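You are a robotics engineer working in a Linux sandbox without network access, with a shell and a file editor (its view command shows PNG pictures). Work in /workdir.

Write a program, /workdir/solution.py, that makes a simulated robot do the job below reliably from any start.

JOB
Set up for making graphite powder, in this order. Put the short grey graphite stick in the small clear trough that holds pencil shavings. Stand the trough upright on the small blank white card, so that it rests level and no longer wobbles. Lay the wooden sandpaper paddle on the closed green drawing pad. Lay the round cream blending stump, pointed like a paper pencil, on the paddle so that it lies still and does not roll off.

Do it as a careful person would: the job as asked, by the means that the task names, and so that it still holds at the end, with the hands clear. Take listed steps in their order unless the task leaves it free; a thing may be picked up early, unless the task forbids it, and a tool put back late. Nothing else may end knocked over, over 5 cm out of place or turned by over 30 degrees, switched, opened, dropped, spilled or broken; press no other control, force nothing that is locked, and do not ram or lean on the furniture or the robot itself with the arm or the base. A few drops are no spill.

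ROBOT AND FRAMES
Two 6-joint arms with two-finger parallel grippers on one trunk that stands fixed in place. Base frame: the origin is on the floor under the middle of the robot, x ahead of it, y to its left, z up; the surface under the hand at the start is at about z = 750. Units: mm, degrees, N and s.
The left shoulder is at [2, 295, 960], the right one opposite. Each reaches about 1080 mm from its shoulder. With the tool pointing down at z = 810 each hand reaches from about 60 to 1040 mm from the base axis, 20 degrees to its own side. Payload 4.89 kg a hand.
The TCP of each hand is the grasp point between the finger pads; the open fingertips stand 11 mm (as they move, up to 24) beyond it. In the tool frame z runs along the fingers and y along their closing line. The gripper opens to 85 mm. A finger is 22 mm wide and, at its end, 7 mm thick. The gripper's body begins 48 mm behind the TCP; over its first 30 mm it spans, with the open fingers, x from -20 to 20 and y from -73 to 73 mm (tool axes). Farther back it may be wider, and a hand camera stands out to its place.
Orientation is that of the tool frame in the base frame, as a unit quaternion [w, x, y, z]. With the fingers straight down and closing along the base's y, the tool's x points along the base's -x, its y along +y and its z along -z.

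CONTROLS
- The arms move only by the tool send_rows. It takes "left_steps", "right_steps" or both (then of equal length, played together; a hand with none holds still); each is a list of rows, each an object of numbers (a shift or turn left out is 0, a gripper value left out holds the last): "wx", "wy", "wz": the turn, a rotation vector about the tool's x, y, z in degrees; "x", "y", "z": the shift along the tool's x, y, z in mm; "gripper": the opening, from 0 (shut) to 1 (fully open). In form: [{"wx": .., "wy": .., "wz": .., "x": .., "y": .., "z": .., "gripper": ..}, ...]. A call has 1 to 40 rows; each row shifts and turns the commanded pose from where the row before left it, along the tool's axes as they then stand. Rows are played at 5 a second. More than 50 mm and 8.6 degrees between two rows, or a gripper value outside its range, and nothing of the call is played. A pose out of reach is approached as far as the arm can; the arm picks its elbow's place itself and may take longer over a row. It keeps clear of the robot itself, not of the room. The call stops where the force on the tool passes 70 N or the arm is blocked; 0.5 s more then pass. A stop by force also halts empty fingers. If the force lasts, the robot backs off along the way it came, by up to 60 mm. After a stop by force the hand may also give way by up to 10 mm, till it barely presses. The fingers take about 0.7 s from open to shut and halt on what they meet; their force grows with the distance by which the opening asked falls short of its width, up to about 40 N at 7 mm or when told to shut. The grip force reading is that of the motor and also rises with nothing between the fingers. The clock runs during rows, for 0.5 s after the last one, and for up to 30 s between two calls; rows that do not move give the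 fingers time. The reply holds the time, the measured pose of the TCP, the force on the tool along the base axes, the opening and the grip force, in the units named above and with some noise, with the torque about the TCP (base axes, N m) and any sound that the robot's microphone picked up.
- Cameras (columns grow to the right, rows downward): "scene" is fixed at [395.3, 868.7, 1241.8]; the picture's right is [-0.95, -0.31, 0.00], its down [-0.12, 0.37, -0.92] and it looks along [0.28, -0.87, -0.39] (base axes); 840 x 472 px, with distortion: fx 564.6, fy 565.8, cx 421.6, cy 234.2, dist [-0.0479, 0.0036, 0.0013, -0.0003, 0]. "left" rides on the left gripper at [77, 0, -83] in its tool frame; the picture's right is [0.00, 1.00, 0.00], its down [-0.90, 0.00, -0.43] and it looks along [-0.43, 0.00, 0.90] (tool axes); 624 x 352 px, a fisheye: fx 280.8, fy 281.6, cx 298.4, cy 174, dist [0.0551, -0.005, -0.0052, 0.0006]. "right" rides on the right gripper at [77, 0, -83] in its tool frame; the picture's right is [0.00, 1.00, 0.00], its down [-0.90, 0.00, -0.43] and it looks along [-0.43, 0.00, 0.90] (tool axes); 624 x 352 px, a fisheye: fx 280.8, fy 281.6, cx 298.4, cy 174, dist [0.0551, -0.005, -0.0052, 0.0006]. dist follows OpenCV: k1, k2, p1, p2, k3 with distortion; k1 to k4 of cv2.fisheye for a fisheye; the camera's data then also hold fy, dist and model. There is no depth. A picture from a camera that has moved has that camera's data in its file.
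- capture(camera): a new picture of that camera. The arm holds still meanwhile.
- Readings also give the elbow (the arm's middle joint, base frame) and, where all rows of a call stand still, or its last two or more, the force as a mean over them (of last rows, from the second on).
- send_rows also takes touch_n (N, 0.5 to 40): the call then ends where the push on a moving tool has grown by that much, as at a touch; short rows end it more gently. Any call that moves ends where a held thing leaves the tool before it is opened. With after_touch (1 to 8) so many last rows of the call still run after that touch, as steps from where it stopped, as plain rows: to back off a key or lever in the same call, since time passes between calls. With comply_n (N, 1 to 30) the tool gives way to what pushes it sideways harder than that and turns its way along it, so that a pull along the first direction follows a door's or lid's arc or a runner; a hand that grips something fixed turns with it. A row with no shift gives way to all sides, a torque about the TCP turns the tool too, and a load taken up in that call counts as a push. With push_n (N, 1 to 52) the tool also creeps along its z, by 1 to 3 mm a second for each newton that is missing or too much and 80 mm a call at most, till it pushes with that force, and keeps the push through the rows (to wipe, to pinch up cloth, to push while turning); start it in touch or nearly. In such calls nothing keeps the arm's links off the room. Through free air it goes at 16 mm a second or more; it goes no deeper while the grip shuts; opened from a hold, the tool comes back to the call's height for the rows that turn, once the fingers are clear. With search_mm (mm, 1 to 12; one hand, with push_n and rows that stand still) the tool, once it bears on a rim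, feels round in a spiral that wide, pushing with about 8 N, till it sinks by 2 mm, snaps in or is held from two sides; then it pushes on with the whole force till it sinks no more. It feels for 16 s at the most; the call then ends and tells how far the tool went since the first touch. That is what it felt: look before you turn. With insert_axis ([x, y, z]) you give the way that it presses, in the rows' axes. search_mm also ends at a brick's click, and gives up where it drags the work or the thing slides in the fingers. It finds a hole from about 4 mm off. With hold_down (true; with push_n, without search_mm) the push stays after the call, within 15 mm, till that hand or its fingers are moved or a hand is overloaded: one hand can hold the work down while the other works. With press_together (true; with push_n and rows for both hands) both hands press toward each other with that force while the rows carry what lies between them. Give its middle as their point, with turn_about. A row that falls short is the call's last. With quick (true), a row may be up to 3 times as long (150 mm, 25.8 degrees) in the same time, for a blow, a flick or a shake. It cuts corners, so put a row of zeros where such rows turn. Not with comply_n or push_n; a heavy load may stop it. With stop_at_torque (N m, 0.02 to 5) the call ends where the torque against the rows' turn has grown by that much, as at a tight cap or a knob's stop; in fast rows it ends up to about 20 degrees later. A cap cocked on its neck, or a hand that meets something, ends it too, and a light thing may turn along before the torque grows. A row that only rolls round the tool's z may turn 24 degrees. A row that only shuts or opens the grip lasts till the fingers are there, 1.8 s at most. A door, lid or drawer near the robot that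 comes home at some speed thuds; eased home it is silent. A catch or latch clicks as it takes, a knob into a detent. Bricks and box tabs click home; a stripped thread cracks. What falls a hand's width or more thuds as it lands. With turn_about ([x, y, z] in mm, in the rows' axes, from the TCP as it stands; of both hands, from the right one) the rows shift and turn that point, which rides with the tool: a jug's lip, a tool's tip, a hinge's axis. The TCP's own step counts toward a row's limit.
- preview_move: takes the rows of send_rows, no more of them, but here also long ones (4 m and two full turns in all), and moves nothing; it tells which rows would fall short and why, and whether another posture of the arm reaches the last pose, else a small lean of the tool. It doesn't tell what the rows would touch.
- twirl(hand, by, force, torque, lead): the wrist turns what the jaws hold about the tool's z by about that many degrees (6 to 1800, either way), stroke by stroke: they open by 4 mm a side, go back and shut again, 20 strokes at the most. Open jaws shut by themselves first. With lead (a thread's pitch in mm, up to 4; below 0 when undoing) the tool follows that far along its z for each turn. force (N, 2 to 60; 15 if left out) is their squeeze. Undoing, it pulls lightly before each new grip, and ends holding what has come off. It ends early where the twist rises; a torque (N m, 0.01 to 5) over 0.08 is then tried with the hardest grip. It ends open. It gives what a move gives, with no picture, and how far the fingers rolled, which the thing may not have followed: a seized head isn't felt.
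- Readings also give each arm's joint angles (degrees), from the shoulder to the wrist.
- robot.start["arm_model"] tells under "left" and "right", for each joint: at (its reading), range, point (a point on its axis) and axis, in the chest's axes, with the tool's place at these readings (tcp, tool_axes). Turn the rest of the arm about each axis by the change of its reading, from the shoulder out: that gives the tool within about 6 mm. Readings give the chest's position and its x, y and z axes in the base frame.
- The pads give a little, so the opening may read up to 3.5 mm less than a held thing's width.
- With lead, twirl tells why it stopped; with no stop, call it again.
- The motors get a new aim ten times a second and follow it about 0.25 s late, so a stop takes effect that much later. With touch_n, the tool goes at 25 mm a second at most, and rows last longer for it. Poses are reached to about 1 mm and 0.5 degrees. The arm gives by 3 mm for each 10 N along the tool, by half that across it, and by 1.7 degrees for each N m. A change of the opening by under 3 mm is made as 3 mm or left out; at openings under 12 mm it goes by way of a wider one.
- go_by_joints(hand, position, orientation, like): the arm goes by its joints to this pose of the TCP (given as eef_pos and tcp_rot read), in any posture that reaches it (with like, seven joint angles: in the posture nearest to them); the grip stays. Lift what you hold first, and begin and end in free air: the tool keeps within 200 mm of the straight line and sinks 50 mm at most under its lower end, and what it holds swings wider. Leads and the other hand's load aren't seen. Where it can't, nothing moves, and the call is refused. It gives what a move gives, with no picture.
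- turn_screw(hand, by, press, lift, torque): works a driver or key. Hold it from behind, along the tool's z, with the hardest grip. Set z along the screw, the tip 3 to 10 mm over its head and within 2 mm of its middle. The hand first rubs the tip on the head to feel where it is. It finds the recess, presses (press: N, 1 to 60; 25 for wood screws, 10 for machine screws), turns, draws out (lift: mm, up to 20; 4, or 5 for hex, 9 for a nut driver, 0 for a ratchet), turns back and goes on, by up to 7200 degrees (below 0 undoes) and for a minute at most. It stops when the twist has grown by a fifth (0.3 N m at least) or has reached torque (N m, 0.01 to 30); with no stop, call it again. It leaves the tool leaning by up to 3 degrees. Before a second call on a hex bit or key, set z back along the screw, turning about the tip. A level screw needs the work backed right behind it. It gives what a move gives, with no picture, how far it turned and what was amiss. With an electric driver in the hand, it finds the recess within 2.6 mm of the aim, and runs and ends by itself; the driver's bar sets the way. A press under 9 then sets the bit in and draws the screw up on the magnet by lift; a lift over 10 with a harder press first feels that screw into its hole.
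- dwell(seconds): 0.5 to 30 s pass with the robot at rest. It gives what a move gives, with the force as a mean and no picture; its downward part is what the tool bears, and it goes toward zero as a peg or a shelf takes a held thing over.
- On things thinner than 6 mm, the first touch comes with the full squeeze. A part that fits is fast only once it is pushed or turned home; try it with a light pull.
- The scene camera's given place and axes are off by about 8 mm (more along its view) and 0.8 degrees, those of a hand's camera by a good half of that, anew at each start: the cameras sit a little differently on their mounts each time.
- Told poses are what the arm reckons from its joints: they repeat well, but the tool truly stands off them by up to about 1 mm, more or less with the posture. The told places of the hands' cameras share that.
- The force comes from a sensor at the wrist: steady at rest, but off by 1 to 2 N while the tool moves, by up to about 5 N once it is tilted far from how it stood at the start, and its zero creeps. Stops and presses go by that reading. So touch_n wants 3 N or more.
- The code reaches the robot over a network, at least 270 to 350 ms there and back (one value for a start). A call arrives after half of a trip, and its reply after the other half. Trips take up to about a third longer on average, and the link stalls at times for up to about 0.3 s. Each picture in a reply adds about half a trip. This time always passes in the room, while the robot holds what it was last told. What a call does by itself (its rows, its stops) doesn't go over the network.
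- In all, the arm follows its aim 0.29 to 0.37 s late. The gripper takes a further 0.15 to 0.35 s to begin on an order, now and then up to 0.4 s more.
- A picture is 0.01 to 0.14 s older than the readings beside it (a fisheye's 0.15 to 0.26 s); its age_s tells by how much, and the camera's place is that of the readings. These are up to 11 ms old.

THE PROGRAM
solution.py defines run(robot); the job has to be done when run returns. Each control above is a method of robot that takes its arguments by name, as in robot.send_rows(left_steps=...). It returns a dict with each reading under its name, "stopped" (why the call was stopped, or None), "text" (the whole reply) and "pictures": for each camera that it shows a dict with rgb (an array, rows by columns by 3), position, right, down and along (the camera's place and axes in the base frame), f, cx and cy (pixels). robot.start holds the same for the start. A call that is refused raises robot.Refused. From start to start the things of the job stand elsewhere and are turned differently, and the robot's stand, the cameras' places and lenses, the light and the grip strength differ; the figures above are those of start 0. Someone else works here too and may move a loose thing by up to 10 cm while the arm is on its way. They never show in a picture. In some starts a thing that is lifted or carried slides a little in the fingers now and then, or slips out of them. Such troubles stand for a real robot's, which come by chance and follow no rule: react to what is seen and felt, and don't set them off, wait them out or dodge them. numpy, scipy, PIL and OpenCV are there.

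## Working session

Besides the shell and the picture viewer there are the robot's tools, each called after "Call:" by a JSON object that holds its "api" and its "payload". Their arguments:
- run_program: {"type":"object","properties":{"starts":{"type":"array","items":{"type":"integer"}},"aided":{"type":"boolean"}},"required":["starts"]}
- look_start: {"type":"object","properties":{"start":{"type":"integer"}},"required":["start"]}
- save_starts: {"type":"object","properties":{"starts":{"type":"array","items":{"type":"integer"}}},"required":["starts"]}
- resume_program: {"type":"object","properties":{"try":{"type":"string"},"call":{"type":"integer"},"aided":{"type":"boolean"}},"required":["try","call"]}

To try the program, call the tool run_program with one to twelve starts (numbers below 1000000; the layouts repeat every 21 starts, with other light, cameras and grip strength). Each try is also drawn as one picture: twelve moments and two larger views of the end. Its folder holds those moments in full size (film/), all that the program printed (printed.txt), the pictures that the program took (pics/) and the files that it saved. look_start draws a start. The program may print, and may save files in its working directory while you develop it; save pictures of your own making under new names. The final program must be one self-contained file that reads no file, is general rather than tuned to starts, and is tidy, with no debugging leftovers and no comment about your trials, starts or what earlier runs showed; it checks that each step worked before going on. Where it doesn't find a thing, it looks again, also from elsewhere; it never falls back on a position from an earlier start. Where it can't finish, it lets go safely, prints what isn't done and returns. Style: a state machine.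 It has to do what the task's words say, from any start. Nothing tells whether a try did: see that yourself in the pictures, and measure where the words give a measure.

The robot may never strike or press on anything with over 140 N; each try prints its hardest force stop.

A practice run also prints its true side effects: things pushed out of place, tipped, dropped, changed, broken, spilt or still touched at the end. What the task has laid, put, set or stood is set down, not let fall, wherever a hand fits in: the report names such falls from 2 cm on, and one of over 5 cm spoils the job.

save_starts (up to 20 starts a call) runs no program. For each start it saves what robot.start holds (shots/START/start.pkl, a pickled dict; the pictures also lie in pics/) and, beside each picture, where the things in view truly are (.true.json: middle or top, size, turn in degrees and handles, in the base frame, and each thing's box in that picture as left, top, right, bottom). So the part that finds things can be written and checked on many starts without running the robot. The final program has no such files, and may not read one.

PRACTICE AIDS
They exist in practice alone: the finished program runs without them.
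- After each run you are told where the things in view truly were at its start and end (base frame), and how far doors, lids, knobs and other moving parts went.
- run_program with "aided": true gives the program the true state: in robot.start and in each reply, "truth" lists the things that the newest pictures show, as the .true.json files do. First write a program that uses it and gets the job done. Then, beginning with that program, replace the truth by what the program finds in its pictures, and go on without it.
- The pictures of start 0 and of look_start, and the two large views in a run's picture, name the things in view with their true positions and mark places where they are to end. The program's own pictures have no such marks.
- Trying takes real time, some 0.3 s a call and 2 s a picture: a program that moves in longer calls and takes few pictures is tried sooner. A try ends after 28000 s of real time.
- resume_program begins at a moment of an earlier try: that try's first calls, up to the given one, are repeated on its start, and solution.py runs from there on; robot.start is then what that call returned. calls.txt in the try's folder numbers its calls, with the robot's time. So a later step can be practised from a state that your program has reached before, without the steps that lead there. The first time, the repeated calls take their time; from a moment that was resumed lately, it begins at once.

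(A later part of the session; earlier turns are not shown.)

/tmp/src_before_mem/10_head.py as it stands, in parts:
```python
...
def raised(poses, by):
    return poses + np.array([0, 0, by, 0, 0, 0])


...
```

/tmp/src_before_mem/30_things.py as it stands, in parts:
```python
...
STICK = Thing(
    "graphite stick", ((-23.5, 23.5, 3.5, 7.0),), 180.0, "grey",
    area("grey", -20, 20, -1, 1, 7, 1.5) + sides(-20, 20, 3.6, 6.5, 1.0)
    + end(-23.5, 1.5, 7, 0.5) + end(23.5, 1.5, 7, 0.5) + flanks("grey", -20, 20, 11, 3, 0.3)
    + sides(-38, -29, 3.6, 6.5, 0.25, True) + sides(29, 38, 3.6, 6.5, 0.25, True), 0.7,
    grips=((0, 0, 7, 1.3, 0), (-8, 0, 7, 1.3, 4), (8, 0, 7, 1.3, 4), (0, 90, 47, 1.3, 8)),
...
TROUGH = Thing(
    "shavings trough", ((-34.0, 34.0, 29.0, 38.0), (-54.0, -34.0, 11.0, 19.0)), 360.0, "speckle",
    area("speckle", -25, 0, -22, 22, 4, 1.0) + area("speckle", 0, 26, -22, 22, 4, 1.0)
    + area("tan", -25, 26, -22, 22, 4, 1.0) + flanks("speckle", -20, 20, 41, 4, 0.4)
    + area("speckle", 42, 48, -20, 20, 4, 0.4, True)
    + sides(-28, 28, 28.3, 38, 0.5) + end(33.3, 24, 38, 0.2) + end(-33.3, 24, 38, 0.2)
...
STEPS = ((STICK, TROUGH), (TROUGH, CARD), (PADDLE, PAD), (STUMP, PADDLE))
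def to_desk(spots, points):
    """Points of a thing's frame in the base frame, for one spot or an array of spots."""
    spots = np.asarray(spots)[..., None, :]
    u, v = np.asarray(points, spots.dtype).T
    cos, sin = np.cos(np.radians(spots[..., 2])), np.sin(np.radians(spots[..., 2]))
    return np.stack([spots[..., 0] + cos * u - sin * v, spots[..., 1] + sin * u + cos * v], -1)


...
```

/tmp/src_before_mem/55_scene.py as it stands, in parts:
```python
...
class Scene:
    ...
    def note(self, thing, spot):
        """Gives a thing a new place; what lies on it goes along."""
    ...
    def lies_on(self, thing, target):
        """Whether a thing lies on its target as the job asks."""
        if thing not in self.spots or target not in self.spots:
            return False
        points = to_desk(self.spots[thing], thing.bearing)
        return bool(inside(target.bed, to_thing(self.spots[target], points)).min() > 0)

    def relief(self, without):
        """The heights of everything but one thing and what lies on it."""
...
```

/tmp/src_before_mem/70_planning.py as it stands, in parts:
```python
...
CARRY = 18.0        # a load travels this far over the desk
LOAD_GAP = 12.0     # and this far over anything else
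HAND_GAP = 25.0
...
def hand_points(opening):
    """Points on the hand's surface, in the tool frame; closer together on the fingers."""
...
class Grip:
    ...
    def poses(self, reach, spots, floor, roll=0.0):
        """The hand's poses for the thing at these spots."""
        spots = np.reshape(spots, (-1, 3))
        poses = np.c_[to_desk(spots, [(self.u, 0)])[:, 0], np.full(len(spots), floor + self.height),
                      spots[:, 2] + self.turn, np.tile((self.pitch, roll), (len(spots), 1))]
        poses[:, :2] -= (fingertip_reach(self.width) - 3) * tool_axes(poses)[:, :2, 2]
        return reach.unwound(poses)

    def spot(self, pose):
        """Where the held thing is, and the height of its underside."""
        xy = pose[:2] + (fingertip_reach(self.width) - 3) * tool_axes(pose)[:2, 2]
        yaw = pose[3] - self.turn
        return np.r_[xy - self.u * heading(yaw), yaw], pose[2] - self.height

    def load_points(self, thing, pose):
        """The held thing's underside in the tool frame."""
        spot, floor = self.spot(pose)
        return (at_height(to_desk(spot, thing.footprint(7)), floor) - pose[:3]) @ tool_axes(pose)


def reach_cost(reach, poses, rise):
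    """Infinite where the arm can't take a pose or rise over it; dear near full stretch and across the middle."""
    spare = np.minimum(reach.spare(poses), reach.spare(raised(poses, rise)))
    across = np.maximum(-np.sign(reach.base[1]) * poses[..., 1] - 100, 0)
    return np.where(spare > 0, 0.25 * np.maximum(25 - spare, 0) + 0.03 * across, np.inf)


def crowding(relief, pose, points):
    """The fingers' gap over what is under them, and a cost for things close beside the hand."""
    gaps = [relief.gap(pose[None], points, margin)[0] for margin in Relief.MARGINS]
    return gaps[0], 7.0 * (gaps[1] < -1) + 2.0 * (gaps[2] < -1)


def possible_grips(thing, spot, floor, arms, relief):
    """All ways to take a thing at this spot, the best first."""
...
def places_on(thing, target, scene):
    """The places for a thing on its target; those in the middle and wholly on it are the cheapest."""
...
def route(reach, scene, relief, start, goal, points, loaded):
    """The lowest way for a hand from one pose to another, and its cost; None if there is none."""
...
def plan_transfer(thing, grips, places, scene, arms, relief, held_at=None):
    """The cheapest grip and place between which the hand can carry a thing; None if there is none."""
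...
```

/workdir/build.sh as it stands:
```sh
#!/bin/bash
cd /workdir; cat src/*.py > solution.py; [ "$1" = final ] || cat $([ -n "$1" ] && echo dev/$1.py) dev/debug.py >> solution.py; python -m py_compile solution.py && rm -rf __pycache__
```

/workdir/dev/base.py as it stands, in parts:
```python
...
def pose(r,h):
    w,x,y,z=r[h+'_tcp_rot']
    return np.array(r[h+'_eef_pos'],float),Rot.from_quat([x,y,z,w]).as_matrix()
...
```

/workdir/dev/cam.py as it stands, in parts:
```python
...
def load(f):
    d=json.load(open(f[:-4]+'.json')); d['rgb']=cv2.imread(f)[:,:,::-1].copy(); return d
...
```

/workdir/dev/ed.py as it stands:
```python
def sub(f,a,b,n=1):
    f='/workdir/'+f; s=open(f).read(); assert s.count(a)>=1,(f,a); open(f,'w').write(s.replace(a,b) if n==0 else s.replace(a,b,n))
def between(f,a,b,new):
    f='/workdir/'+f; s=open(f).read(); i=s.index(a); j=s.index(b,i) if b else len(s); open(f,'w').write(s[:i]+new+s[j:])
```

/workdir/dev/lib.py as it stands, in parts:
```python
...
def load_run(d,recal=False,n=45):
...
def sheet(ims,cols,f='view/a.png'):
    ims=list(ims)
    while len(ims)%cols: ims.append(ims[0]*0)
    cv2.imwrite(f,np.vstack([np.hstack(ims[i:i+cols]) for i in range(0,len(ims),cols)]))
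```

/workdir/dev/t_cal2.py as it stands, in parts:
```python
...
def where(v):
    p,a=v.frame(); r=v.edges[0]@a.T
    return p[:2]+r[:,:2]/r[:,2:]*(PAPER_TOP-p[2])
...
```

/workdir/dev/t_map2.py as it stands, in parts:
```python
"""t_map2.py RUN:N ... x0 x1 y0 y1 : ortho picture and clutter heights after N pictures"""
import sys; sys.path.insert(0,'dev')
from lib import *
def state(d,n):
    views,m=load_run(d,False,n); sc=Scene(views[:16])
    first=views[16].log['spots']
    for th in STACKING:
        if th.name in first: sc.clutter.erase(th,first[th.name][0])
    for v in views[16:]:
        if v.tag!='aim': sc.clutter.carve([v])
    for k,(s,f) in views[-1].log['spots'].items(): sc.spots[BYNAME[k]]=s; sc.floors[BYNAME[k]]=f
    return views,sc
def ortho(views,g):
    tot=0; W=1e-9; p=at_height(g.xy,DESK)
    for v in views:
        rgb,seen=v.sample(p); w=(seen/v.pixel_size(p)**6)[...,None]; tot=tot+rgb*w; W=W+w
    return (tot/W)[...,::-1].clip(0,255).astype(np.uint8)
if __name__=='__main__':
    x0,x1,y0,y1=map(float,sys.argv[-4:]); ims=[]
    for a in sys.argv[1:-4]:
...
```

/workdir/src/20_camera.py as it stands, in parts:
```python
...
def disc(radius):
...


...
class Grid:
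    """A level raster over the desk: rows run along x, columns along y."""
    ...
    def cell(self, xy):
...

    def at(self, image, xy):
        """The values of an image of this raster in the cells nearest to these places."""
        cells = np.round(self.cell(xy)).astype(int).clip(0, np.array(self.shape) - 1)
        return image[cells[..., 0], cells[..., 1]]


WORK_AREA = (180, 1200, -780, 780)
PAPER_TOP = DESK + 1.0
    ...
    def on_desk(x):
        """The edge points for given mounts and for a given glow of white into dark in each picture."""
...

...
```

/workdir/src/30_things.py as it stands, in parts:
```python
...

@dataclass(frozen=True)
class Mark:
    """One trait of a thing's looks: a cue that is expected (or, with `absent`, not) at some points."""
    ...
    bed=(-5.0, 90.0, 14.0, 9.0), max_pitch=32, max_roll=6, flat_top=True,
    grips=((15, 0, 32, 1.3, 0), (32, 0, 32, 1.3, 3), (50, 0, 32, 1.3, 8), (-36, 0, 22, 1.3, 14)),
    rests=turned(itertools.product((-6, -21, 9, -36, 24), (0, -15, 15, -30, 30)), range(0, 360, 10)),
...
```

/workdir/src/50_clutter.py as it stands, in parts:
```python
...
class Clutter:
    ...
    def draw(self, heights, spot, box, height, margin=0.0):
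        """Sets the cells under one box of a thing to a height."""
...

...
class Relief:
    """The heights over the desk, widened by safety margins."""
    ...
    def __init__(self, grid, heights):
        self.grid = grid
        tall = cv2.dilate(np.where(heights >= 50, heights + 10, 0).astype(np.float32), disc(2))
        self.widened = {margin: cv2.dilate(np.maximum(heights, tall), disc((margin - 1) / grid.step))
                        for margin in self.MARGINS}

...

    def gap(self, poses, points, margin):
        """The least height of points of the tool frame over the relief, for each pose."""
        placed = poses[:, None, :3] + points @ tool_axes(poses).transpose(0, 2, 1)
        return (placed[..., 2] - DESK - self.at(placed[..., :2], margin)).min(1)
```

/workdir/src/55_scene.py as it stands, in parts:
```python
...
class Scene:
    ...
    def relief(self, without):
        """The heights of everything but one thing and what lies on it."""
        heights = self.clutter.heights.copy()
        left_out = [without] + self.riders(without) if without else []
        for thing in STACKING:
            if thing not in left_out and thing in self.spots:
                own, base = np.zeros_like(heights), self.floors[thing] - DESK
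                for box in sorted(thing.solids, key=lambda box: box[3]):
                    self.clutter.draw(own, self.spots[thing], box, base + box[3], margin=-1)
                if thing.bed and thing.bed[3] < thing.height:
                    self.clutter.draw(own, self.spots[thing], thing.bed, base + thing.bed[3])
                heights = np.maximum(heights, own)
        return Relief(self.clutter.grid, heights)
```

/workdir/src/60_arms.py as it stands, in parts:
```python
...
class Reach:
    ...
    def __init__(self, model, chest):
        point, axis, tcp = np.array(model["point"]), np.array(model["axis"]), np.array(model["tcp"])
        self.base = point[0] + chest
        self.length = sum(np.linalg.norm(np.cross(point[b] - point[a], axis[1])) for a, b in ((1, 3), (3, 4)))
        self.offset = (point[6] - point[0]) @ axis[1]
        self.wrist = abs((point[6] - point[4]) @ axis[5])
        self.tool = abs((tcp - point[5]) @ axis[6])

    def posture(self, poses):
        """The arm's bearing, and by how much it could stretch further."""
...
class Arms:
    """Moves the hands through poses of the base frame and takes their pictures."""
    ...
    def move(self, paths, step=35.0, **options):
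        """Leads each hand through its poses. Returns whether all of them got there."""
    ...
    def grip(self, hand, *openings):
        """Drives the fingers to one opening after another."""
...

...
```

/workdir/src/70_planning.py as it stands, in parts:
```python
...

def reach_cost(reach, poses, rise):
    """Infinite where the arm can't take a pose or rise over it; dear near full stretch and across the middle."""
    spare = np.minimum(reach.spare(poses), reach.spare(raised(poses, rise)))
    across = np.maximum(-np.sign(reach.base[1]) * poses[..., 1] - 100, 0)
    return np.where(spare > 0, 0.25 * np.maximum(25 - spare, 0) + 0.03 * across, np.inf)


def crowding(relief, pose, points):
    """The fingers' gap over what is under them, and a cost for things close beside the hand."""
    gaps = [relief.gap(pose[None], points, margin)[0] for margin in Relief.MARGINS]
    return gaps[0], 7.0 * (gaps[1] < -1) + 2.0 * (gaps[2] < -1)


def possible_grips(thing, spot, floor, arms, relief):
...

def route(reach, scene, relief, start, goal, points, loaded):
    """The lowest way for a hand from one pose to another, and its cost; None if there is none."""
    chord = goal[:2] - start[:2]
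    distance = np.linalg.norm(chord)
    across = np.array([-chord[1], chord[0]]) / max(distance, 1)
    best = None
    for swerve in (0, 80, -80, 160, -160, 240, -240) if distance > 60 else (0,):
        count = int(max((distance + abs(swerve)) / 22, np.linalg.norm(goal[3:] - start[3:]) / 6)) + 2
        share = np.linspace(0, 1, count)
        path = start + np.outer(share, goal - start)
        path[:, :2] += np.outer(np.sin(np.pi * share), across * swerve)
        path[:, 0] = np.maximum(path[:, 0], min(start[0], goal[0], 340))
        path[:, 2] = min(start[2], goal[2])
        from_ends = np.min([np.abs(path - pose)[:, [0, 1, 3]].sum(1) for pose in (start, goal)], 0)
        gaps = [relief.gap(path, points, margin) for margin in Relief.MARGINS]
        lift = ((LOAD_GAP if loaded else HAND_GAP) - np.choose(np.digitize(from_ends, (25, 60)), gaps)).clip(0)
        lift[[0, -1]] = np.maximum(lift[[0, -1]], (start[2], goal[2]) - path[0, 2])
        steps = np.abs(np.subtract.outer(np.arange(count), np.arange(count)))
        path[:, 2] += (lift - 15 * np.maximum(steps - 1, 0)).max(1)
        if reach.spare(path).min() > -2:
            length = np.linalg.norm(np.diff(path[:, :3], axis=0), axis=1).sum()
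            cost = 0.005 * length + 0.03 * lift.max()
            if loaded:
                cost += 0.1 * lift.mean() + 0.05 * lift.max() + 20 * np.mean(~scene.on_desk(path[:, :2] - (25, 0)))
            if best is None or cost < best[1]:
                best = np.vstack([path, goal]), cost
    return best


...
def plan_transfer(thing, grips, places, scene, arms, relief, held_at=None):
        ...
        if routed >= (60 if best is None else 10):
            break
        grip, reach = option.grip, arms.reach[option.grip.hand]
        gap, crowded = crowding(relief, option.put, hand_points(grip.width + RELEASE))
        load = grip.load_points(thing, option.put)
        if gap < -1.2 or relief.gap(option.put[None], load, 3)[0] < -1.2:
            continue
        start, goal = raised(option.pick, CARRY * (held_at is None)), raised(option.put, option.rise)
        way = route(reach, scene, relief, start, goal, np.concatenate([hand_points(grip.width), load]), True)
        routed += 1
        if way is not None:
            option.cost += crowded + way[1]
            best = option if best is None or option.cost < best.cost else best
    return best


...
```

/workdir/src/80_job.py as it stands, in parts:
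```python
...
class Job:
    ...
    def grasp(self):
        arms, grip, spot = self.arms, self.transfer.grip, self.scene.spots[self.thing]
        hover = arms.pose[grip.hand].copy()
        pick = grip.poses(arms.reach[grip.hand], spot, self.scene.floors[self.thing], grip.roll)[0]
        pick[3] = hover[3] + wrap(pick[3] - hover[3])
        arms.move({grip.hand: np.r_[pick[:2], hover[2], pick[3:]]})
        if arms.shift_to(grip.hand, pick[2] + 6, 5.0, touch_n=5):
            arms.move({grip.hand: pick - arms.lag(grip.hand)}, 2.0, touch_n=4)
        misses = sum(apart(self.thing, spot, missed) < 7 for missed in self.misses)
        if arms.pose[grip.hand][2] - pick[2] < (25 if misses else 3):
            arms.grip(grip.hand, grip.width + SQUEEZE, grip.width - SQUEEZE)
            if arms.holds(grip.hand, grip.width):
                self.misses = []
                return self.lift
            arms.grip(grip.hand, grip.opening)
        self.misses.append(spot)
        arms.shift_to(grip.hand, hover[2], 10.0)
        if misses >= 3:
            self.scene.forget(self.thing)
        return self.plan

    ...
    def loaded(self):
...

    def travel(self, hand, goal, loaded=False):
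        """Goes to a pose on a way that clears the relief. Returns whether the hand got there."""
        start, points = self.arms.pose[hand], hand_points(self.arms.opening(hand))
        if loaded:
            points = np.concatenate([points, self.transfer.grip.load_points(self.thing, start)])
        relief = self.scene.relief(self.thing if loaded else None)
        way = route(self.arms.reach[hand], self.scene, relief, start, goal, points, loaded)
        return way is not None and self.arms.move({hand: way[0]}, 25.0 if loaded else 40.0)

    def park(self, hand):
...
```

```bash
cd /workdir && sed -n 22,50p runs/029_start48/calls.txt | cut -c1-260; ls runs/029_start48/film; python - <<'E'
import sys; sys.path.insert(0,'dev')
from lib import *
from t_map2 import state
views,sc=state('runs/029_start48',18)
v=views[17]; print(v.pose, v.grip, v.T['shavings tray'])
sc.note(TROUGH,[415.7,-121.1,179.9])
g=v.grip; pts=np.concatenate([hand_points(7),g.load_points(STICK,v.pose)])
class R: 
    spare=staticmethod(lambda p: np.full(len(p),50))
way=route(R,sc,sc.relief(STICK),v.pose,np.array([415.7,-121.1,825.7,-60.1,0,0]),pts,True)
print(way)
views,m=load_run('runs/029_start48',False,20)
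print(views[18].T['shavings tray'])
sheet([views[i].rgb[...,::-1].clip(0,255).astype(np.uint8) for i in (17,18)],2)
E
```

```text
22 56.9 s send_rows
23 58.9 s send_rows
24 63.4 s send_rows
25 63.7 s capture
26 65.4 s send_rows
27 69.3 s send_rows
28 71.3 s send_rows
29 73.6 s send_rows
30 75.6 s send_rows
31 80.3 s send_rows
32 80.7 s capture
33 83.8 s send_rows
34 85.8 s send_rows
35 87.5 s send_rows
36 91.8 s send_rows
37 93.6 s send_rows
38 96.2 s send_rows
39 97.8 s send_rows
40 99.1 s dwell
41 101.0 s send_rows
42 102.8 s send_rows
43 106.1 s send_rows
44 108.5 s send_rows
45 108.9 s capture
46 112.3 s send_rows
47 115.5 s send_rows
48 115.9 s capture
49 117.8 s send_rows
50 121.6 s send_rows
00_0s.png
01_19s.png
02_35s.png
03_69s.png
04_86s.png
05_106s.png
06_138s.png
07_166s.png
08_206s.png
09_243s.png
10_290s.png
11_333s.png
[485.8  -40.5  798.3  -28.85  -0.08  -0.14] Grip(hand='right', u=0, width=7, opening=27, turn=0, pitch=0, roll=0, height=np.float64(25.700000000000045), cost=np.float64(0.0)) {'name': 'shavings tray', 'centre': [427.0, -122.0, 769.0], 'size': [58.0, 88.0, 38.0], 'yaw': 91.0, 'tilt': 0, 'foot_top_z': [750.0, 788.0]}
(array([[ 485.8 ,  -40.5 ,  798.3 ,  -28.85,   -0.08,   -0.14],
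       [ 474.12,  -53.93,  798.3 ,  -34.06,   -0.07,   -0.12],
       [ 462.43,  -67.37,  806.69,  -39.27,   -0.05,   -0.09],
       [ 450.75,  -80.8 ,  806.7 ,  -44.48,   -0.04,   -0.07],
       [ 439.07,  -94.23,  810.7 ,  -49.68,   -0.03,   -0.05],
       [ 427.38, -107.67,  825.7 ,  -54.89,   -0.01,   -0.02],
       [ 415.7 , -121.1 ,  825.7 ,  -60.1 ,    0.  ,    0.  ],
       [ 415.7 , -121.1 ,  825.7 ,  -60.1 ,    0.  ,    0.  ]]), np.float64(3.5158566017290798))
{'name': 'shavings tray', 'centre': [417.0, -132.0, 769.0], 'size': [58.0, 88.0, 38.0], 'yaw': 90.0, 'tilt': 0, 'foot_top_z': [750.0, 788.0]}
```

View /workdir/view/a.png

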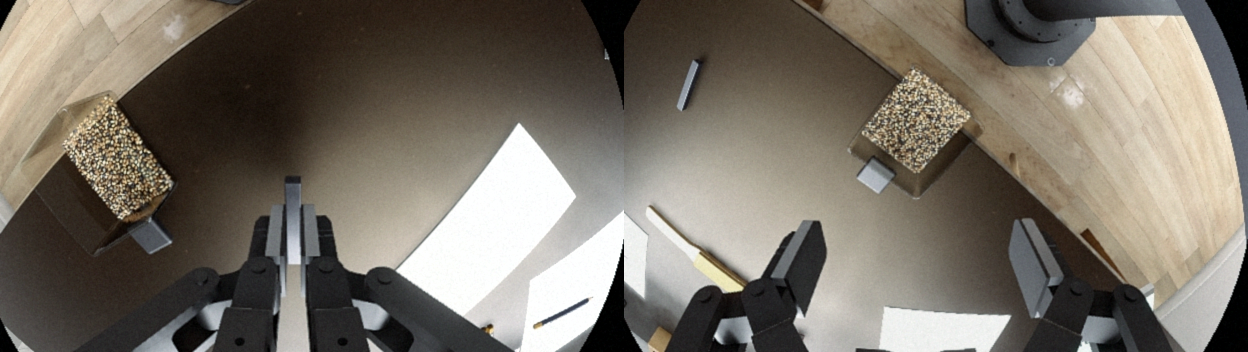

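```bash
cd /workdir && cp -r src src_bak_1500 && python - <<'E'
import sys; sys.path.insert(0,'dev')
from ed import *
sub('src/55_scene.py','''                    self.clutter.draw(own, self.spots[thing], box, base + box[3], margin=-1)
                if thing.bed and thing.bed[3] < thing.height:
                    self.clutter.draw(own, self.spots[thing], thing.bed, base + thing.bed[3])
''','''                    self.clutter.draw(own, self.spots[thing], box, base + box[3], margin=-1)
                if thing.bed and thing.bed[3] < thing.height:
                    self.clutter.draw(own, self.spots[thing], thing.bed, base + thing.bed[3], margin=-2.5)
''')
sub('src/30_things.py','(-36, 0, 22, 1.3, 14)','(-36, 0, 29, 1.3, 14)')
between('src/70_planning.py','def route(','@dataclass\nclass Transfer','''def bent_path(start, goal, bend):
    """Evenly spaced poses from start to goal; `bend` holds two sine waves each for x, y and yaw."""
    share = np.linspace(0, 1, 40)
    path = start + np.outer(share, goal - start)
    path[:, [0, 1, 3]] += np.sin(np.pi * np.outer(share, (1, 2))) @ bend
    path[:, :2] = path[:, :2].clip(np.min([start[:2], goal[:2], (340, -620)], 0),
                                   np.max([start[:2], goal[:2], (1100, 620)], 0))
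    change = np.diff(path, axis=0, prepend=path[:1])
    steps = np.maximum(np.linalg.norm(change[:, :2], axis=1) / 20, np.linalg.norm(change[:, 3:], axis=1) / 6)
    along = np.cumsum(steps + 1e-6)
    return np.stack([np.interp(np.linspace(0, along[-1], int(along[-1]) + 2), along, part) for part in path.T], -1)


def route(reach, scene, relief, start, goal, points, loaded, tries=400):
    """The best way for a hand from one pose to another, and its cost; None if there is none.

    The way is as low as the relief allows. It is bent to stay in reach, and to keep a load over the free desk.
    """
    def rate(bend):
        path = bent_path(start, goal, bend)
        path[:, 2] = min(start[2], goal[2])
        from_ends = np.min([np.abs(path - pose)[:, [0, 1, 3]].sum(1) for pose in (start, goal)], 0)
        gaps = relief.gap(path, points, np.choose(np.digitize(from_ends, (25, 60)), Relief.MARGINS))
        lift = ((LOAD_GAP if loaded else HAND_GAP) - gaps).clip(0)
        risk = loaded * (0.6 * (lift > 0) + 0.015 * lift + ~scene.on_desk(path[:, :2] - (25, 0))).sum()
        lift[[0, -1]] = np.maximum(lift[[0, -1]], (start[2], goal[2]) - path[0, 2])
        steps = np.abs(np.subtract.outer(np.arange(len(path)), np.arange(len(path))))
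        path[:, 2] += (lift - 15 * np.maximum(steps - 1, 0)).max(1)
        short = -2 - reach.spare(path).min()
        risk += 1000 + short if short > 0 else 0
        return 0.1 * len(path) + risk, risk, bend, path

    random = np.random.default_rng(0)
    cost, risk, bend, path = rate(np.zeros((2, 3)))
    for attempt in range(tries):
        if risk == 0:
            break
        change = random.normal(size=(2, 3)) * [(150, 150, 35), (70, 70, 18)] * random.uniform()
        trial = rate(change if attempt < tries / 2 else bend + change / 3)
        if trial[0] < cost:
            cost, risk, bend, path = trial
    return (np.vstack([path, goal]), cost) if risk < 1000 else None


''')
sub('src/70_planning.py','np.concatenate([hand_points(grip.width), load]), True)','np.concatenate([hand_points(grip.width), load]), True, 20)')
between('src/50_clutter.py','        self.widened = {margin','    def gap(self','''        self.widened = np.stack([cv2.dilate(np.maximum(heights, tall), disc((margin - 1) / grid.step))
                                 for margin in self.MARGINS])

    def at(self, xy, margin):
        return self.widened[(np.searchsorted(self.MARGINS, margin), *self.grid.index(xy))]

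''')
sub('src/50_clutter.py','''        """The least height of points of the tool frame over the relief, for each pose."""''','''        """The least height of points of the tool frame over the relief, for each pose (and its margin)."""''')
sub('src/50_clutter.py','self.at(placed[..., :2], margin)).min(1)','self.at(placed[..., :2], np.reshape(margin, (-1, 1)))).min(1)')
between('src/20_camera.py','    def at(self, image, xy):','WORK_AREA =','''    def index(self, xy):
        """The rows and columns of the cells nearest to these places."""
        cells = np.round(self.cell(xy)).astype(int).clip(0, np.array(self.shape) - 1)
        return cells[..., 0], cells[..., 1]

    def at(self, image, xy):
        return image[self.index(xy)]


''')
sub('src/60_arms.py','''        self.tool = abs((tcp - point[5]) @ axis[6])
''','''        self.tool = abs((tcp - point[5]) @ axis[6])
        self.failures = []      # poses in which this arm has had no success
''')
between('src/70_planning.py','def reach_cost(','def crowding(','''def reach_cost(reach, poses, rise):
    """Infinite where the arm can't take a pose or rise over it.

    Dear near full stretch, across the middle and close to earlier failures.
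    """
    spare = np.minimum(reach.spare(poses), reach.spare(raised(poses, rise)))
    cost = 0.25 * np.maximum(25 - spare, 0) + 0.03 * np.maximum(-np.sign(reach.base[1]) * poses[..., 1] - 100, 0)
    for failure in reach.failures:
        cost = cost + 8 * np.exp(-(((poses - failure) / (20, 20, np.inf, 30, 20, 20)) ** 2).sum(-1))
    return np.where(spare > 0, cost, np.inf)


''')
sub('src/80_job.py','''        return way is not None and self.arms.move({hand: way[0]}, 25.0 if loaded else 40.0)
''','''        arrived = way is not None and self.arms.move({hand: way[0]}, 25.0 if loaded else 40.0)
        if not arrived and (self.loaded() or not loaded):
            self.arms.reach[hand].failures.append(goal)
        return arrived
''' .replace("(self.loaded() or not loaded)","(not loaded or self.loaded())"))
sub('src/80_job.py','''        self.misses.append(spot)
''','''        self.misses.append(spot)
        arms.reach[grip.hand].failures.append(pick)
''')
E
cat > dev/t_route.py <<'E'
"""t_route.py RUN:N ... : plan the next transfers offline and draw the routes"""
import sys; sys.path.insert(0,'dev')
from lib import *
from t_map2 import state, ortho
class Rb:
    def __init__(s,n): s.start=pickle.load(open(sorted(glob.glob('shots/*/start.pkl'))[0],'rb'))
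ims=[]
for a in sys.argv[1:]:
    d,n=a.split(':'); views,sc=state(d,int(n)); arms=Arms(Rb(0)); g=Grid(300,1150,-750,750,2.4)
    im=ortho(views[:16],g).copy()
    for (th,tg),col in zip(STEPS,((0,0,255),(0,255,0),(255,0,255),(255,255,0))):
        if sc.lies_on(th,tg): continue
        t=time.process_time(); rel=sc.relief(th); grips=possible_grips(th,sc.spots[th],sc.floors[th],arms,rel)
        tr=plan_transfer(th,grips,places_on(th,tg,sc),sc,arms,rel); t1=time.process_time()
        if tr is None: print(a,th.name,'none'); continue
        gr=tr.grip; pts=np.concatenate([hand_points(gr.width),gr.load_points(th,tr.put)])
        w=route(arms.reach[gr.hand],sc,rel,raised(tr.pick,CARRY),raised(tr.put,tr.rise),pts,True); t2=time.process_time()
        w0=route(arms.reach[gr.hand],sc,rel,raised(tr.pick,CARRY),raised(tr.put,tr.rise),pts,True,0)
        print(a,th.name,gr.hand,'cost %.1f %.1f route %.1f straight %s n %d top %.0f; %.1fs %.1fs'%(gr.cost,tr.cost,w[1],w0 and round(w0[1],1),len(w[0]),(w[0][:,2]-tr.pick[2]).max(),t1-t,t2-t1))
        for p in w[0][::2]:
            s,f=gr.spot(p); e=g.cell(to_desk(s,[(-th.length/2,0),(th.length/2,0)]))[:,::-1].round().astype(int)
            cv2.line(im,tuple(map(int,e[0])),tuple(map(int,e[1])),col,1)
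        sc.note(th,gr.spot(tr.put)[0])
    ims.append(im[::-1,::-1])
sheet(ims,2)
E
export OMP_NUM_THREADS=1; python dev/t_route.py runs/029_start45:17 runs/029_start48:17 runs/029_start42:17 runs/029_start46:17 runs/028_start34:17 runs/028_start33:17
```

```text
runs/029_start45:17 graphite stick right cost 26.4 40.8 route 4.3 straight 5.3 n 12 top 50; 0.6s 0.2s
runs/029_start45:17 shavings trough right cost 0.0 4.3 route 2.1 straight 2.1 n 22 top 20; 0.1s 0.0s
runs/029_start45:17 sandpaper paddle right cost 0.0 25.7 route 8.0 straight 22.3 n 35 top 28; 1.7s 0.4s
runs/029_start45:17 blending stump left cost 0.0 9.4 route 7.0 straight 7.7 n 22 top 37; 1.0s 0.3s
runs/029_start48:17 graphite stick right cost 0.0 14.7 route 4.3 straight 4.3 n 12 top 50; 0.7s 0.2s
runs/029_start48:17 shavings trough right cost 2.0 5.5 route 1.5 straight 2.0 n 16 top 20; 0.2s 0.0s
runs/029_start48:17 sandpaper paddle left cost 4.4 18.2 route 9.8 straight 24.7 n 33 top 28; 2.6s 0.4s
runs/029_start48:17 blending stump left cost 0.0 9.4 route 7.0 straight 9.1 n 15 top 37; 1.0s 0.3s
runs/029_start42:17 graphite stick right cost 9.2 23.3 route 4.2 straight 4.2 n 11 top 50; 0.6s 0.2s
runs/029_start42:17 shavings trough right cost 0.0 4.4 route 1.6 straight 1.6 n 17 top 20; 0.2s 0.0s
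runs/029_start42:17 sandpaper paddle right cost 12.6 37.9 route 9.7 straight 24.3 n 39 top 28; 1.0s 0.4s
runs/029_start42:17 blending stump left cost 0.0 11.0 route 7.3 straight 7.4 n 21 top 37; 0.9s 0.3s
runs/029_start46:17 graphite stick right cost 0.0 16.0 route 5.3 straight 5.3 n 12 top 50; 0.9s 0.2s
runs/029_start46:17 shavings trough left cost 0.0 3.9 route 2.0 straight 2.0 n 11 top 20; 0.3s 0.2s
runs/029_start46:17 sandpaper paddle left cost 22.6 47.5 route 21.5 straight 23.1 n 25 top 72; 1.2s 0.3s
runs/029_start46:17 blending stump left cost 0.0 13.9 route 6.9 straight 11.0 n 31 top 37; 1.0s 0.4s
runs/028_start34:17 graphite stick right cost 0.0 16.4 route 5.0 straight 6.1 n 19 top 50; 0.8s 0.3s
runs/028_start34:17 shavings trough right cost 0.0 3.3 route 1.1 straight 1.1 n 12 top 20; 0.2s 0.0s
runs/028_start34:17 sandpaper paddle right cost 0.0 21.1 route 7.5 straight 21.8 n 36 top 28; 2.6s 0.4s
runs/028_start34:17 blending stump left cost 0.0 8.9 route 5.6 straight 8.1 n 20 top 37; 1.0s 0.3s
runs/028_start33:17 graphite stick right cost 0.0 15.9 route 4.0 straight 5.1 n 9 top 50; 0.7s 0.2s
runs/028_start33:17 shavings trough right cost 0.0 2.1 route 1.0 straight 1.0 n 11 top 20; 0.2s 0.0s
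runs/028_start33:17 sandpaper paddle left cost 5.0 15.2 route 7.3 straight 9.2 n 21 top 28; 2.8s 0.3s
runs/028_start33:17 blending stump left cost 2.4 17.5 route 8.6 straight 12.8 n 37 top 37; 0.8s 0.4s
```

View /workdir/view/a.png

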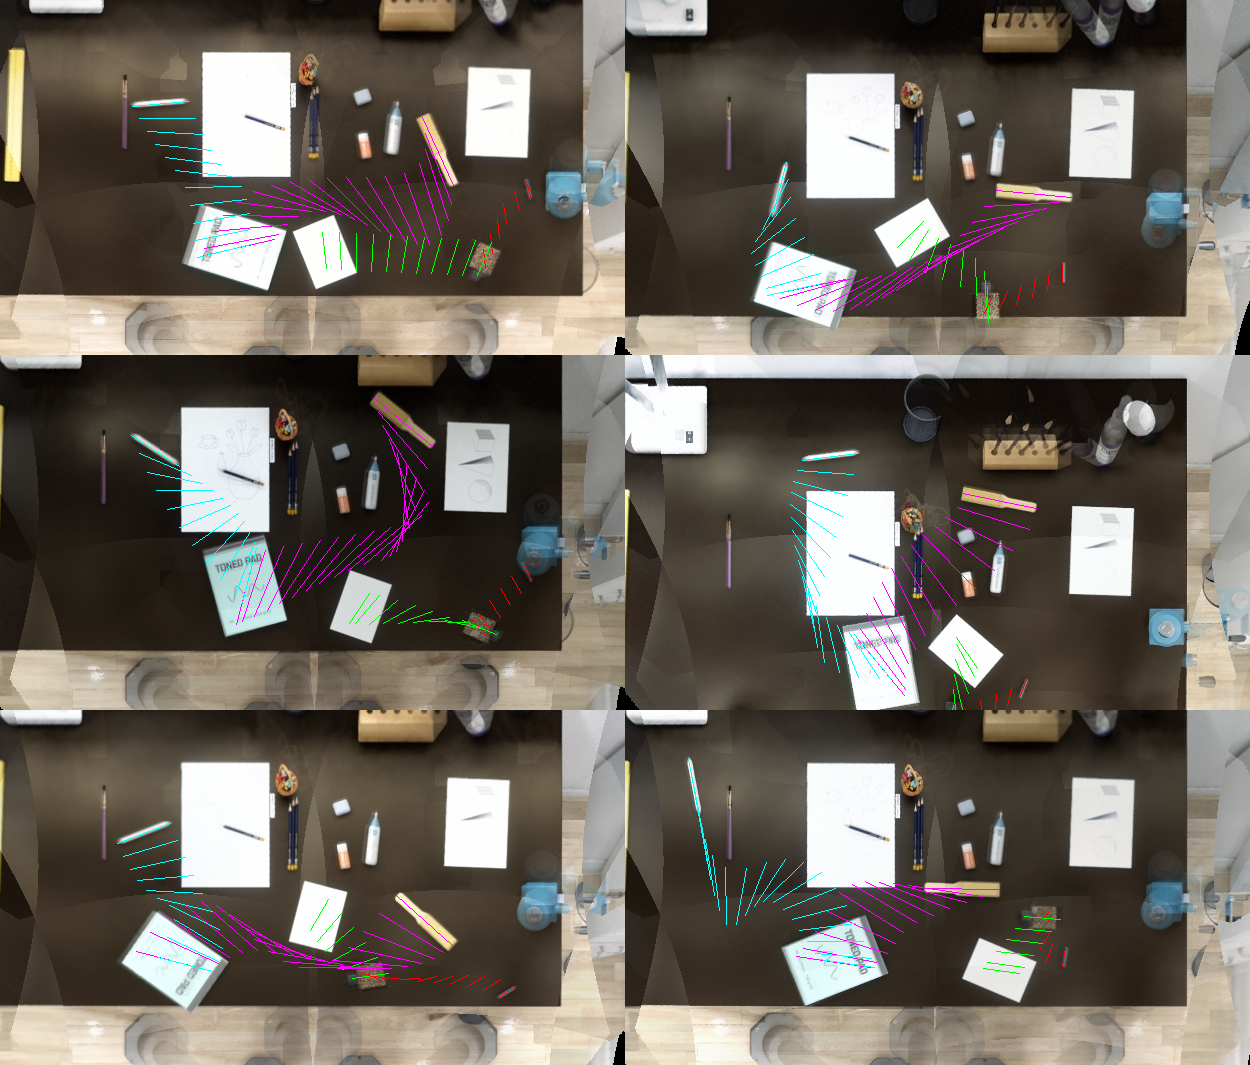

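```bash
cd /workdir && python - <<'E'
import sys; sys.path.insert(0,'dev')
from ed import *
sub('src/70_planning.py','''        risk = loaded * (0.6 * (lift > 0) + 0.015 * lift + ~scene.on_desk(path[:, :2] - (25, 0))).sum()
''','''        near_edge = 0.4 * ~scene.on_desk(path[:, :2] - (60, 0)) + 1.5 * ~scene.on_desk(path[:, :2] - (25, 0))
        risk = loaded * (0.6 * (lift > 0) + 0.015 * lift + near_edge).sum()
''')
sub('src/70_planning.py','True, 20)','True, 100)')
E
./build.sh
```

```text
(no output)
```

Call:
{"api": "run_program", "payload": {"starts": [42,43,45,46,48], "aided": true}}

```text
start 42: the program ran to its end; ended at 314 s after 118 calls; force stops 0; side effects: none; picture: runs/030_start42/film.png
truly, at the start (base frame, mm): graphite stick middle [629.0, -515.0, 753.0], turned 119.0 degrees; shavings tray middle [493.0, -411.0, 769.0], turned -23.0 degrees; small mount board middle [546.0, -117.0, 751.0], turned -19.0 degrees; sandpaper lead pointer middle [988.0, -219.0, 754.0], turned 52.0 degrees; drawing pad middle [597.0, 159.0, 755.0], turned -75.0 degrees; blending stump middle [920.0, 376.0, 755.0], turned 57.0 degrees; block eraser middle [800.0, -75.0, 756.0], turned 10.0 degrees; drawing pencil middle [848.0, 54.0, 753.0], turned -1.0 degrees; drawing pencil middle [853.0, 46.0, 753.0], turned -1.0 degrees; drawing pencil middle [855.0, 39.0, 753.0], turned -1.0 degrees; sharpener crank middle [675.0, -626.0, 830.0], turned to 90.0 degrees (shut 0.0, open 360.0); drawing pencil middle [857.0, 170.0, 754.0], turned 71.0 degrees; battery eraser middle [834.0, -144.0, 759.0], turned -6.0 degrees; sketch sheet middle [875.0, 208.0, 750.0], its own corners [[726.0, 313.0, 750.0], [727.0, 103.0, 750.0], [1024.0, 103.0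, 750.0], [1023.0, 313.0, 750.0]], 100% lying open; eraser button middle [854.0, -146.0, 769.0], slid to -0.0 (shut 0.0, open 2.0); blue artificial flower bunch middle [947.0, 58.0, 784.0], turned -90.0 degrees
truly, at the end (base frame, mm): graphite stick middle [543.0, -113.0, 760.0], turned -157.0 degrees; shavings tray middle [549.0, -120.0, 771.0], turned 56.0 degrees; small mount board middle [546.0, -117.0, 751.0], turned -19.0 degrees; sandpaper lead pointer middle [588.0, 159.0, 764.0], turned 45.0 degrees; drawing pad middle [597.0, 159.0, 755.0], turned -75.0 degrees; blending stump middle [609.0, 181.0, 774.0], turned 45.0 degrees; sharpener crank middle [675.0, -626.0, 830.0], turned to 90.0 degrees (shut 0.0, open 360.0)
truly, parts that move: sharpener crank turns from 0 (shut) to 360 (open) degrees: 90 at the start, 90 to 90 on the way, 90 at the end; eraser button slides from 0 (shut) to 2 (open) mm: -0 at the start, -0 to -0 on the way, -0 at the end; lamp switch turns from -9 (shut) to 9 (open) degrees: 9 at the start, 9 to 9 on the way, 9 at the end; left desk drawer slides from 0 (shut) to 330 (open) mm: 0 at the start, 0 to 0 on the way, 0 at the end; right desk drawer slides from 0 (shut) to 330 (open) mm: 0 at the start, 0 to 0 on the way, 0 at the end; eraser nib turns from 0 (shut) to 360 (open) degrees: -0 at the start, -0 to -0 on the way, -0 at the end; spray button slides from 0 (shut) to 6 (open) mm: -0 at the start, -0 to -0 on the way, -0 at the end
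Done: stick in the trough, trough on the card, paddle on the pad, stump on the paddle.
states 41 {} pics 32

start 43: the program ran to its end; ended at 363 s after 143 calls; force stops 0; side effects: none; picture: runs/030_start43/film.png
truly, at the start (base frame, mm): graphite stick middle [651.0, -456.0, 753.0], turned -109.0 degrees; shavings tray middle [531.0, -334.0, 769.0], turned 60.0 degrees; small mount board middle [592.0, -129.0, 751.0], turned 28.0 degrees; sandpaper lead pointer middle [970.0, -260.0, 754.0], turned -85.0 degrees; drawing pad middle [530.0, 376.0, 755.0], turned 148.0 degrees; blending stump middle [866.0, 532.0, 755.0], turned -161.0 degrees; battery eraser middle [783.0, -194.0, 759.0], turned -6.0 degrees; drawing pencil middle [807.0, 120.0, 754.0], turned 71.0 degrees; eraser button middle [804.0, -197.0, 769.0], slid to -0.0 (shut 0.0, open 2.0); sharpener crank middle [625.0, -677.0, 830.0], turned to 90.0 degrees (shut 0.0, open 360.0); drawing pencil middle [798.0, 4.0, 753.0], turned -1.0 degrees; block eraser middle [750.0, -125.0, 756.0], turned 10.0 degrees; drawing pencil middle [803.0, -4.0, 753.0], turned -1.0 degrees
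truly, at the end (base frame, mm): graphite stick middle [589.0, -130.0, 760.0], turned -47.0 degrees; shavings tray middle [599.0, -127.0, 771.0], turned 103.0 degrees; small mount board middle [592.0, -129.0, 751.0], turned 28.0 degrees; sandpaper lead pointer middle [532.0, 382.0, 764.0], turned -92.0 degrees; drawing pad middle [530.0, 376.0, 755.0], turned 148.0 degrees; blending stump middle [533.0, 350.0, 774.0], turned -92.0 degrees; sharpener crank middle [625.0, -677.0, 830.0], turned to 90.0 degrees (shut 0.0, open 360.0); sponge middle [650.0, 850.0, 766.0]
truly, parts that move: eraser button slides from 0 (shut) to 2 (open) mm: -0 at the start, -0 to -0 on the way, -0 at the end; sharpener crank turns from 0 (shut) to 360 (open) degrees: 90 at the start, 90 to 90 on the way, 90 at the end; lamp arm turns from 0 (shut) to -70 (open) degrees: -0 at the start, -0 to -0 on the way, -0 at the end; lamp switch turns from -9 (shut) to 9 (open) degrees: 9 at the start, 9 to 9 on the way, 9 at the end; lamp head turns from 0 (shut) to 45 (open) degrees: -0 at the start, -0 to -0 on the way, -0 at the end; eraser nib turns from 0 (shut) to 360 (open) degrees: -0 at the start, -0 to -0 on the way, -0 at the end; spray button slides from 0 (shut) to 6 (open) mm: -0 at the start, -0 to -0 on the way, -0 at the end
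Done: stick in the trough, trough on the card, paddle on the pad, stump on the paddle.
states 47 {'choose_step': 6, 'plan': 6, 'inspect': 1, 'draw_out': 1, 'search_near': 1} pics 37

start 45: the program ran to its end; ended at 376 s after 145 calls; force stops 0; side effects: none; picture: runs/030_start45/film.png
truly, at the start (base frame, mm): graphite stick middle [697.0, -519.0, 753.0], turned -74.0 degrees; shavings tray middle [520.0, -409.0, 769.0], turned -114.0 degrees; small mount board middle [545.0, -30.0, 751.0], turned -158.0 degrees; sandpaper lead pointer middle [788.0, -302.0, 754.0], turned 25.0 degrees; drawing pad middle [556.0, 185.0, 755.0], turned -17.0 degrees; blending stump middle [900.0, 365.0, 755.0], turned -86.0 degrees; sharpener crank middle [675.0, -676.0, 830.0], turned to 90.0 degrees (shut 0.0, open 360.0); drawing pencil middle [857.0, 120.0, 754.0], turned 71.0 degrees; drawing pencil middle [848.0, 4.0, 753.0], turned -1.0 degrees; drawing pencil middle [853.0, -4.0, 753.0], turned -1.0 degrees; sketch sheet middle [875.0, 158.0, 750.0], its own corners [[726.0, 263.0, 750.0], [727.0, 53.0, 750.0], [1024.0, 53.0, 750.0], [1023.0, 263.0, 750.0]], 100% lying open; drawing pencil middle [855.0, -11.0, 753.0], turned -1.0 degrees; block eraser middle [800.0, -125.0, 756.0], turned 10.0 degrees
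truly, at the end (base frame, mm): graphite stick middle [550.0, -29.0, 760.0], turned -53.0 degrees; shavings tray middle [540.0, -31.0, 771.0], turned -83.0 degrees; small mount board middle [545.0, -30.0, 751.0], turned -158.0 degrees; sandpaper lead pointer middle [555.0, 180.0, 764.0], turned 43.0 degrees; drawing pad middle [556.0, 185.0, 755.0], turned -17.0 degrees; blending stump middle [579.0, 202.0, 774.0], turned -137.0 degrees; sharpener crank middle [675.0, -676.0, 830.0], turned to 90.0 degrees (shut 0.0, open 360.0)
truly, parts that move: sharpener crank turns from 0 (shut) to 360 (open) degrees: 90 at the start, 90 to 90 on the way, 90 at the end; lamp switch turns from -9 (shut) to 9 (open) degrees: 9 at the start, 9 to 9 on the way, 9 at the end; lamp arm turns from 0 (shut) to -70 (open) degrees: -0 at the start, -0 to -0 on the way, -0 at the end; left desk drawer slides from 0 (shut) to 330 (open) mm: 0 at the start, 0 to 0 on the way, 0 at the end; right desk drawer slides from 0 (shut) to 330 (open) mm: 0 at the start, 0 to 0 on the way, 0 at the end; lamp head turns from 0 (shut) to 45 (open) degrees: -0 at the start, -0 to -0 on the way, -0 at the end; eraser button slides from 0 (shut) to 2 (open) mm: -0 at the start, -0 to -0 on the way, -0 at the end; eraser nib turns from 0 (shut) to 360 (open) degrees: -0 at the start, -0 to -0 on the way, -0 at the end
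Done: stick in the trough, trough on the card, paddle on the pad, stump on the paddle.
states 50 {'plan': 6, 'inspect': 1, 'approach': 5, 'grasp': 5, 'lift': 5, 'carry': 5, 'set_down': 5, 'verify': 5} pics 37

start 46: the program ran to its end; ended at 373 s after 136 calls; force stops 0; side effects: none; picture: runs/030_start46/film.png
truly, at the start (base frame, mm): graphite stick middle [351.0, -207.0, 753.0], turned -111.0 degrees; shavings tray middle [276.0, -37.0, 769.0], turned 86.0 degrees; small mount board middle [440.0, -69.0, 751.0], turned 49.0 degrees; sandpaper lead pointer middle [800.0, -149.0, 754.0], turned 79.0 degrees; drawing pad middle [409.0, 136.0, 755.0], turned -80.0 degrees; blending stump middle [906.0, 256.0, 755.0], turned 97.0 degrees; sketch sheet middle [675.0, 208.0, 750.0], its own corners [[526.0, 312.0, 750.0], [527.0, 102.0, 750.0], [824.0, 103.0, 750.0], [823.0, 313.0, 750.0]], 100% lying open; drawing pencil middle [657.0, 170.0, 754.0], turned 71.0 degrees; drawing pencil middle [648.0, 54.0, 753.0], turned -1.0 degrees; yellow artificial flower bunch middle [744.0, 70.0, 782.0], turned -90.0 degrees; blue artificial flower bunch middle [747.0, 58.0, 784.0], turned -90.0 degrees; drawing pencil middle [653.0, 46.0, 753.0], turned -1.0 degrees; paper slip middle [722.0, 95.0, 750.0], its own corners [[750.0, 101.0, 750.0], [693.0, 100.0, 750.0], [693.0, 90.0, 750.0], [750.0, 90.0, 750.0]], 100% lying open; drawing pencil middle [655.0, 38.0, 753.0], turned -1.0 degrees; pink artificial flower bunch middle [771.0, 65.0, 784.0], turned -90.0 degrees; white artificial flower bunch middle [758.0, 51.0, 782.0], turned -90.0 degrees
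truly, at the end (base frame, mm): graphite stick middle [436.0, -71.0, 760.0], turned -85.0 degrees; shavings tray middle [446.0, -66.0, 771.0], turned 124.0 degrees; small mount board middle [440.0, -69.0, 751.0], turned 49.0 degrees; sandpaper lead pointer middle [404.0, 135.0, 764.0], turned -20.0 degrees; drawing pad middle [409.0, 136.0, 755.0], turned -80.0 degrees; blending stump middle [427.0, 127.0, 774.0], turned 160.0 degrees; sharpener crank middle [475.0, -627.0, 830.0], turned to 90.0 degrees (shut 0.0, open 360.0); sponge middle [500.0, 900.0, 766.0]; blending brush middle [680.0, 500.0, 754.0], turned 0.0 degrees; ruler middle [670.0, 760.0, 751.0], turned -2.0 degrees
truly, parts that move: lamp arm turns from 0 (shut) to -70 (open) degrees: -0 at the start, -0 to -0 on the way, -0 at the end; lamp switch turns from -9 (shut) to 9 (open) degrees: 9 at the start, 9 to 9 on the way, 9 at the end; lamp head turns from 0 (shut) to 45 (open) degrees: -0 at the start, -0 to -0 on the way, -0 at the end; eraser button slides from 0 (shut) to 2 (open) mm: -0 at the start, -0 to -0 on the way, -0 at the end; right desk drawer slides from 0 (shut) to 330 (open) mm: 0 at the start, 0 to 0 on the way, 0 at the end; eraser nib turns from 0 (shut) to 360 (open) degrees: -0 at the start, -0 to -0 on the way, -0 at the end; sharpener crank turns from 0 (shut) to 360 (open) degrees: 90 at the start, 90 to 90 on the way, 90 at the end; spray button slides from 0 (shut) to 6 (open) mm: -0 at the start, -0 to -0 on the way, -0 at the end
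Done: stick in the trough, trough on the card, paddle on the pad, stump on the paddle.
states 44 {'plan': 5, 'inspect': 1, 'search_near': 1} pics 37

start 48: the program ran to its end; ended at 280 s after 115 calls; force stops 0; side effects: none; picture: runs/030_start48/film.png
truly, at the start (base frame, mm): graphite stick middle [496.0, -302.0, 753.0], turned -90.0 degrees; shavings tray middle [427.0, -122.0, 769.0], turned 91.0 degrees; small mount board middle [592.0, 60.0, 751.0], turned -59.0 degrees; sandpaper lead pointer middle [685.0, -232.0, 754.0], turned 84.0 degrees; drawing pad middle [465.0, 317.0, 755.0], turned 161.0 degrees; blending stump middle [696.0, 378.0, 755.0], turned -15.0 degrees; block eraser middle [750.0, -75.0, 756.0], turned 10.0 degrees; battery eraser middle [784.0, -144.0, 759.0], turned -6.0 degrees; right desk drawer middle [600.0, -170.0, 654.0], slid to 0.0 (shut 0.0, open 330.0); drawing pencil middle [807.0, 170.0, 754.0], turned 71.0 degrees; sketch sheet middle [825.0, 208.0, 750.0], its own corners [[676.0, 312.0, 750.0], [677.0, 102.0, 750.0], [974.0, 103.0, 750.0], [973.0, 313.0, 750.0]], 100% lying open; eraser button middle [804.0, -147.0, 769.0], slid to -0.0 (shut 0.0, open 2.0); drawing pencil middle [798.0, 54.0, 753.0], turned -1.0 degrees; drawing pencil middle [803.0, 46.0, 753.0], turned -1.0 degrees; drawing pencil middle [805.0, 38.0, 753.0], turned -1.0 degrees; paper slip middle [872.0, 95.0, 750.0], its own corners [[900.0, 101.0, 750.0], [843.0, 100.0, 750.0], [843.0, 90.0, 750.0], [900.0, 90.0, 750.0]], 100% lying open
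truly, at the end (base frame, mm): graphite stick middle [588.0, 60.0, 760.0], turned -131.0 degrees; shavings tray middle [597.0, 54.0, 771.0], turned 45.0 degrees; small mount board middle [592.0, 60.0, 751.0], turned -59.0 degrees; sandpaper lead pointer middle [468.0, 323.0, 764.0], turned 42.0 degrees; drawing pad middle [465.0, 317.0, 755.0], turned 161.0 degrees; blending stump middle [490.0, 343.0, 774.0], turned 42.0 degrees; sharpener crank middle [625.0, -627.0, 830.0], turned to 90.0 degrees (shut 0.0, open 360.0)
truly, parts that move: right desk drawer slides from 0 (shut) to 330 (open) mm: 0 at the start, 0 to 0 on the way, 0 at the end; eraser button slides from 0 (shut) to 2 (open) mm: -0 at the start, -0 to -0 on the way, -0 at the end; lamp switch turns from -9 (shut) to 9 (open) degrees: 9 at the start, 9 to 9 on the way, 9 at the end; left desk drawer slides from 0 (shut) to 330 (open) mm: 0 at the start, 0 to 0 on the way, 0 at the end; sharpener crank turns from 0 (shut) to 360 (open) degrees: 90 at the start, 90 to 90 on the way, 90 at the end; spray button slides from 0 (shut) to 6 (open) mm: -0 at the start, -0 to -0 on the way, -0 at the end; eraser nib turns from 0 (shut) to 360 (open) degrees: -0 at the start, -0 to -0 on the way, -0 at the end
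Done: stick in the trough, trough on the card, paddle on the pad, stump on the paddle.
states 41 {} pics 32
```

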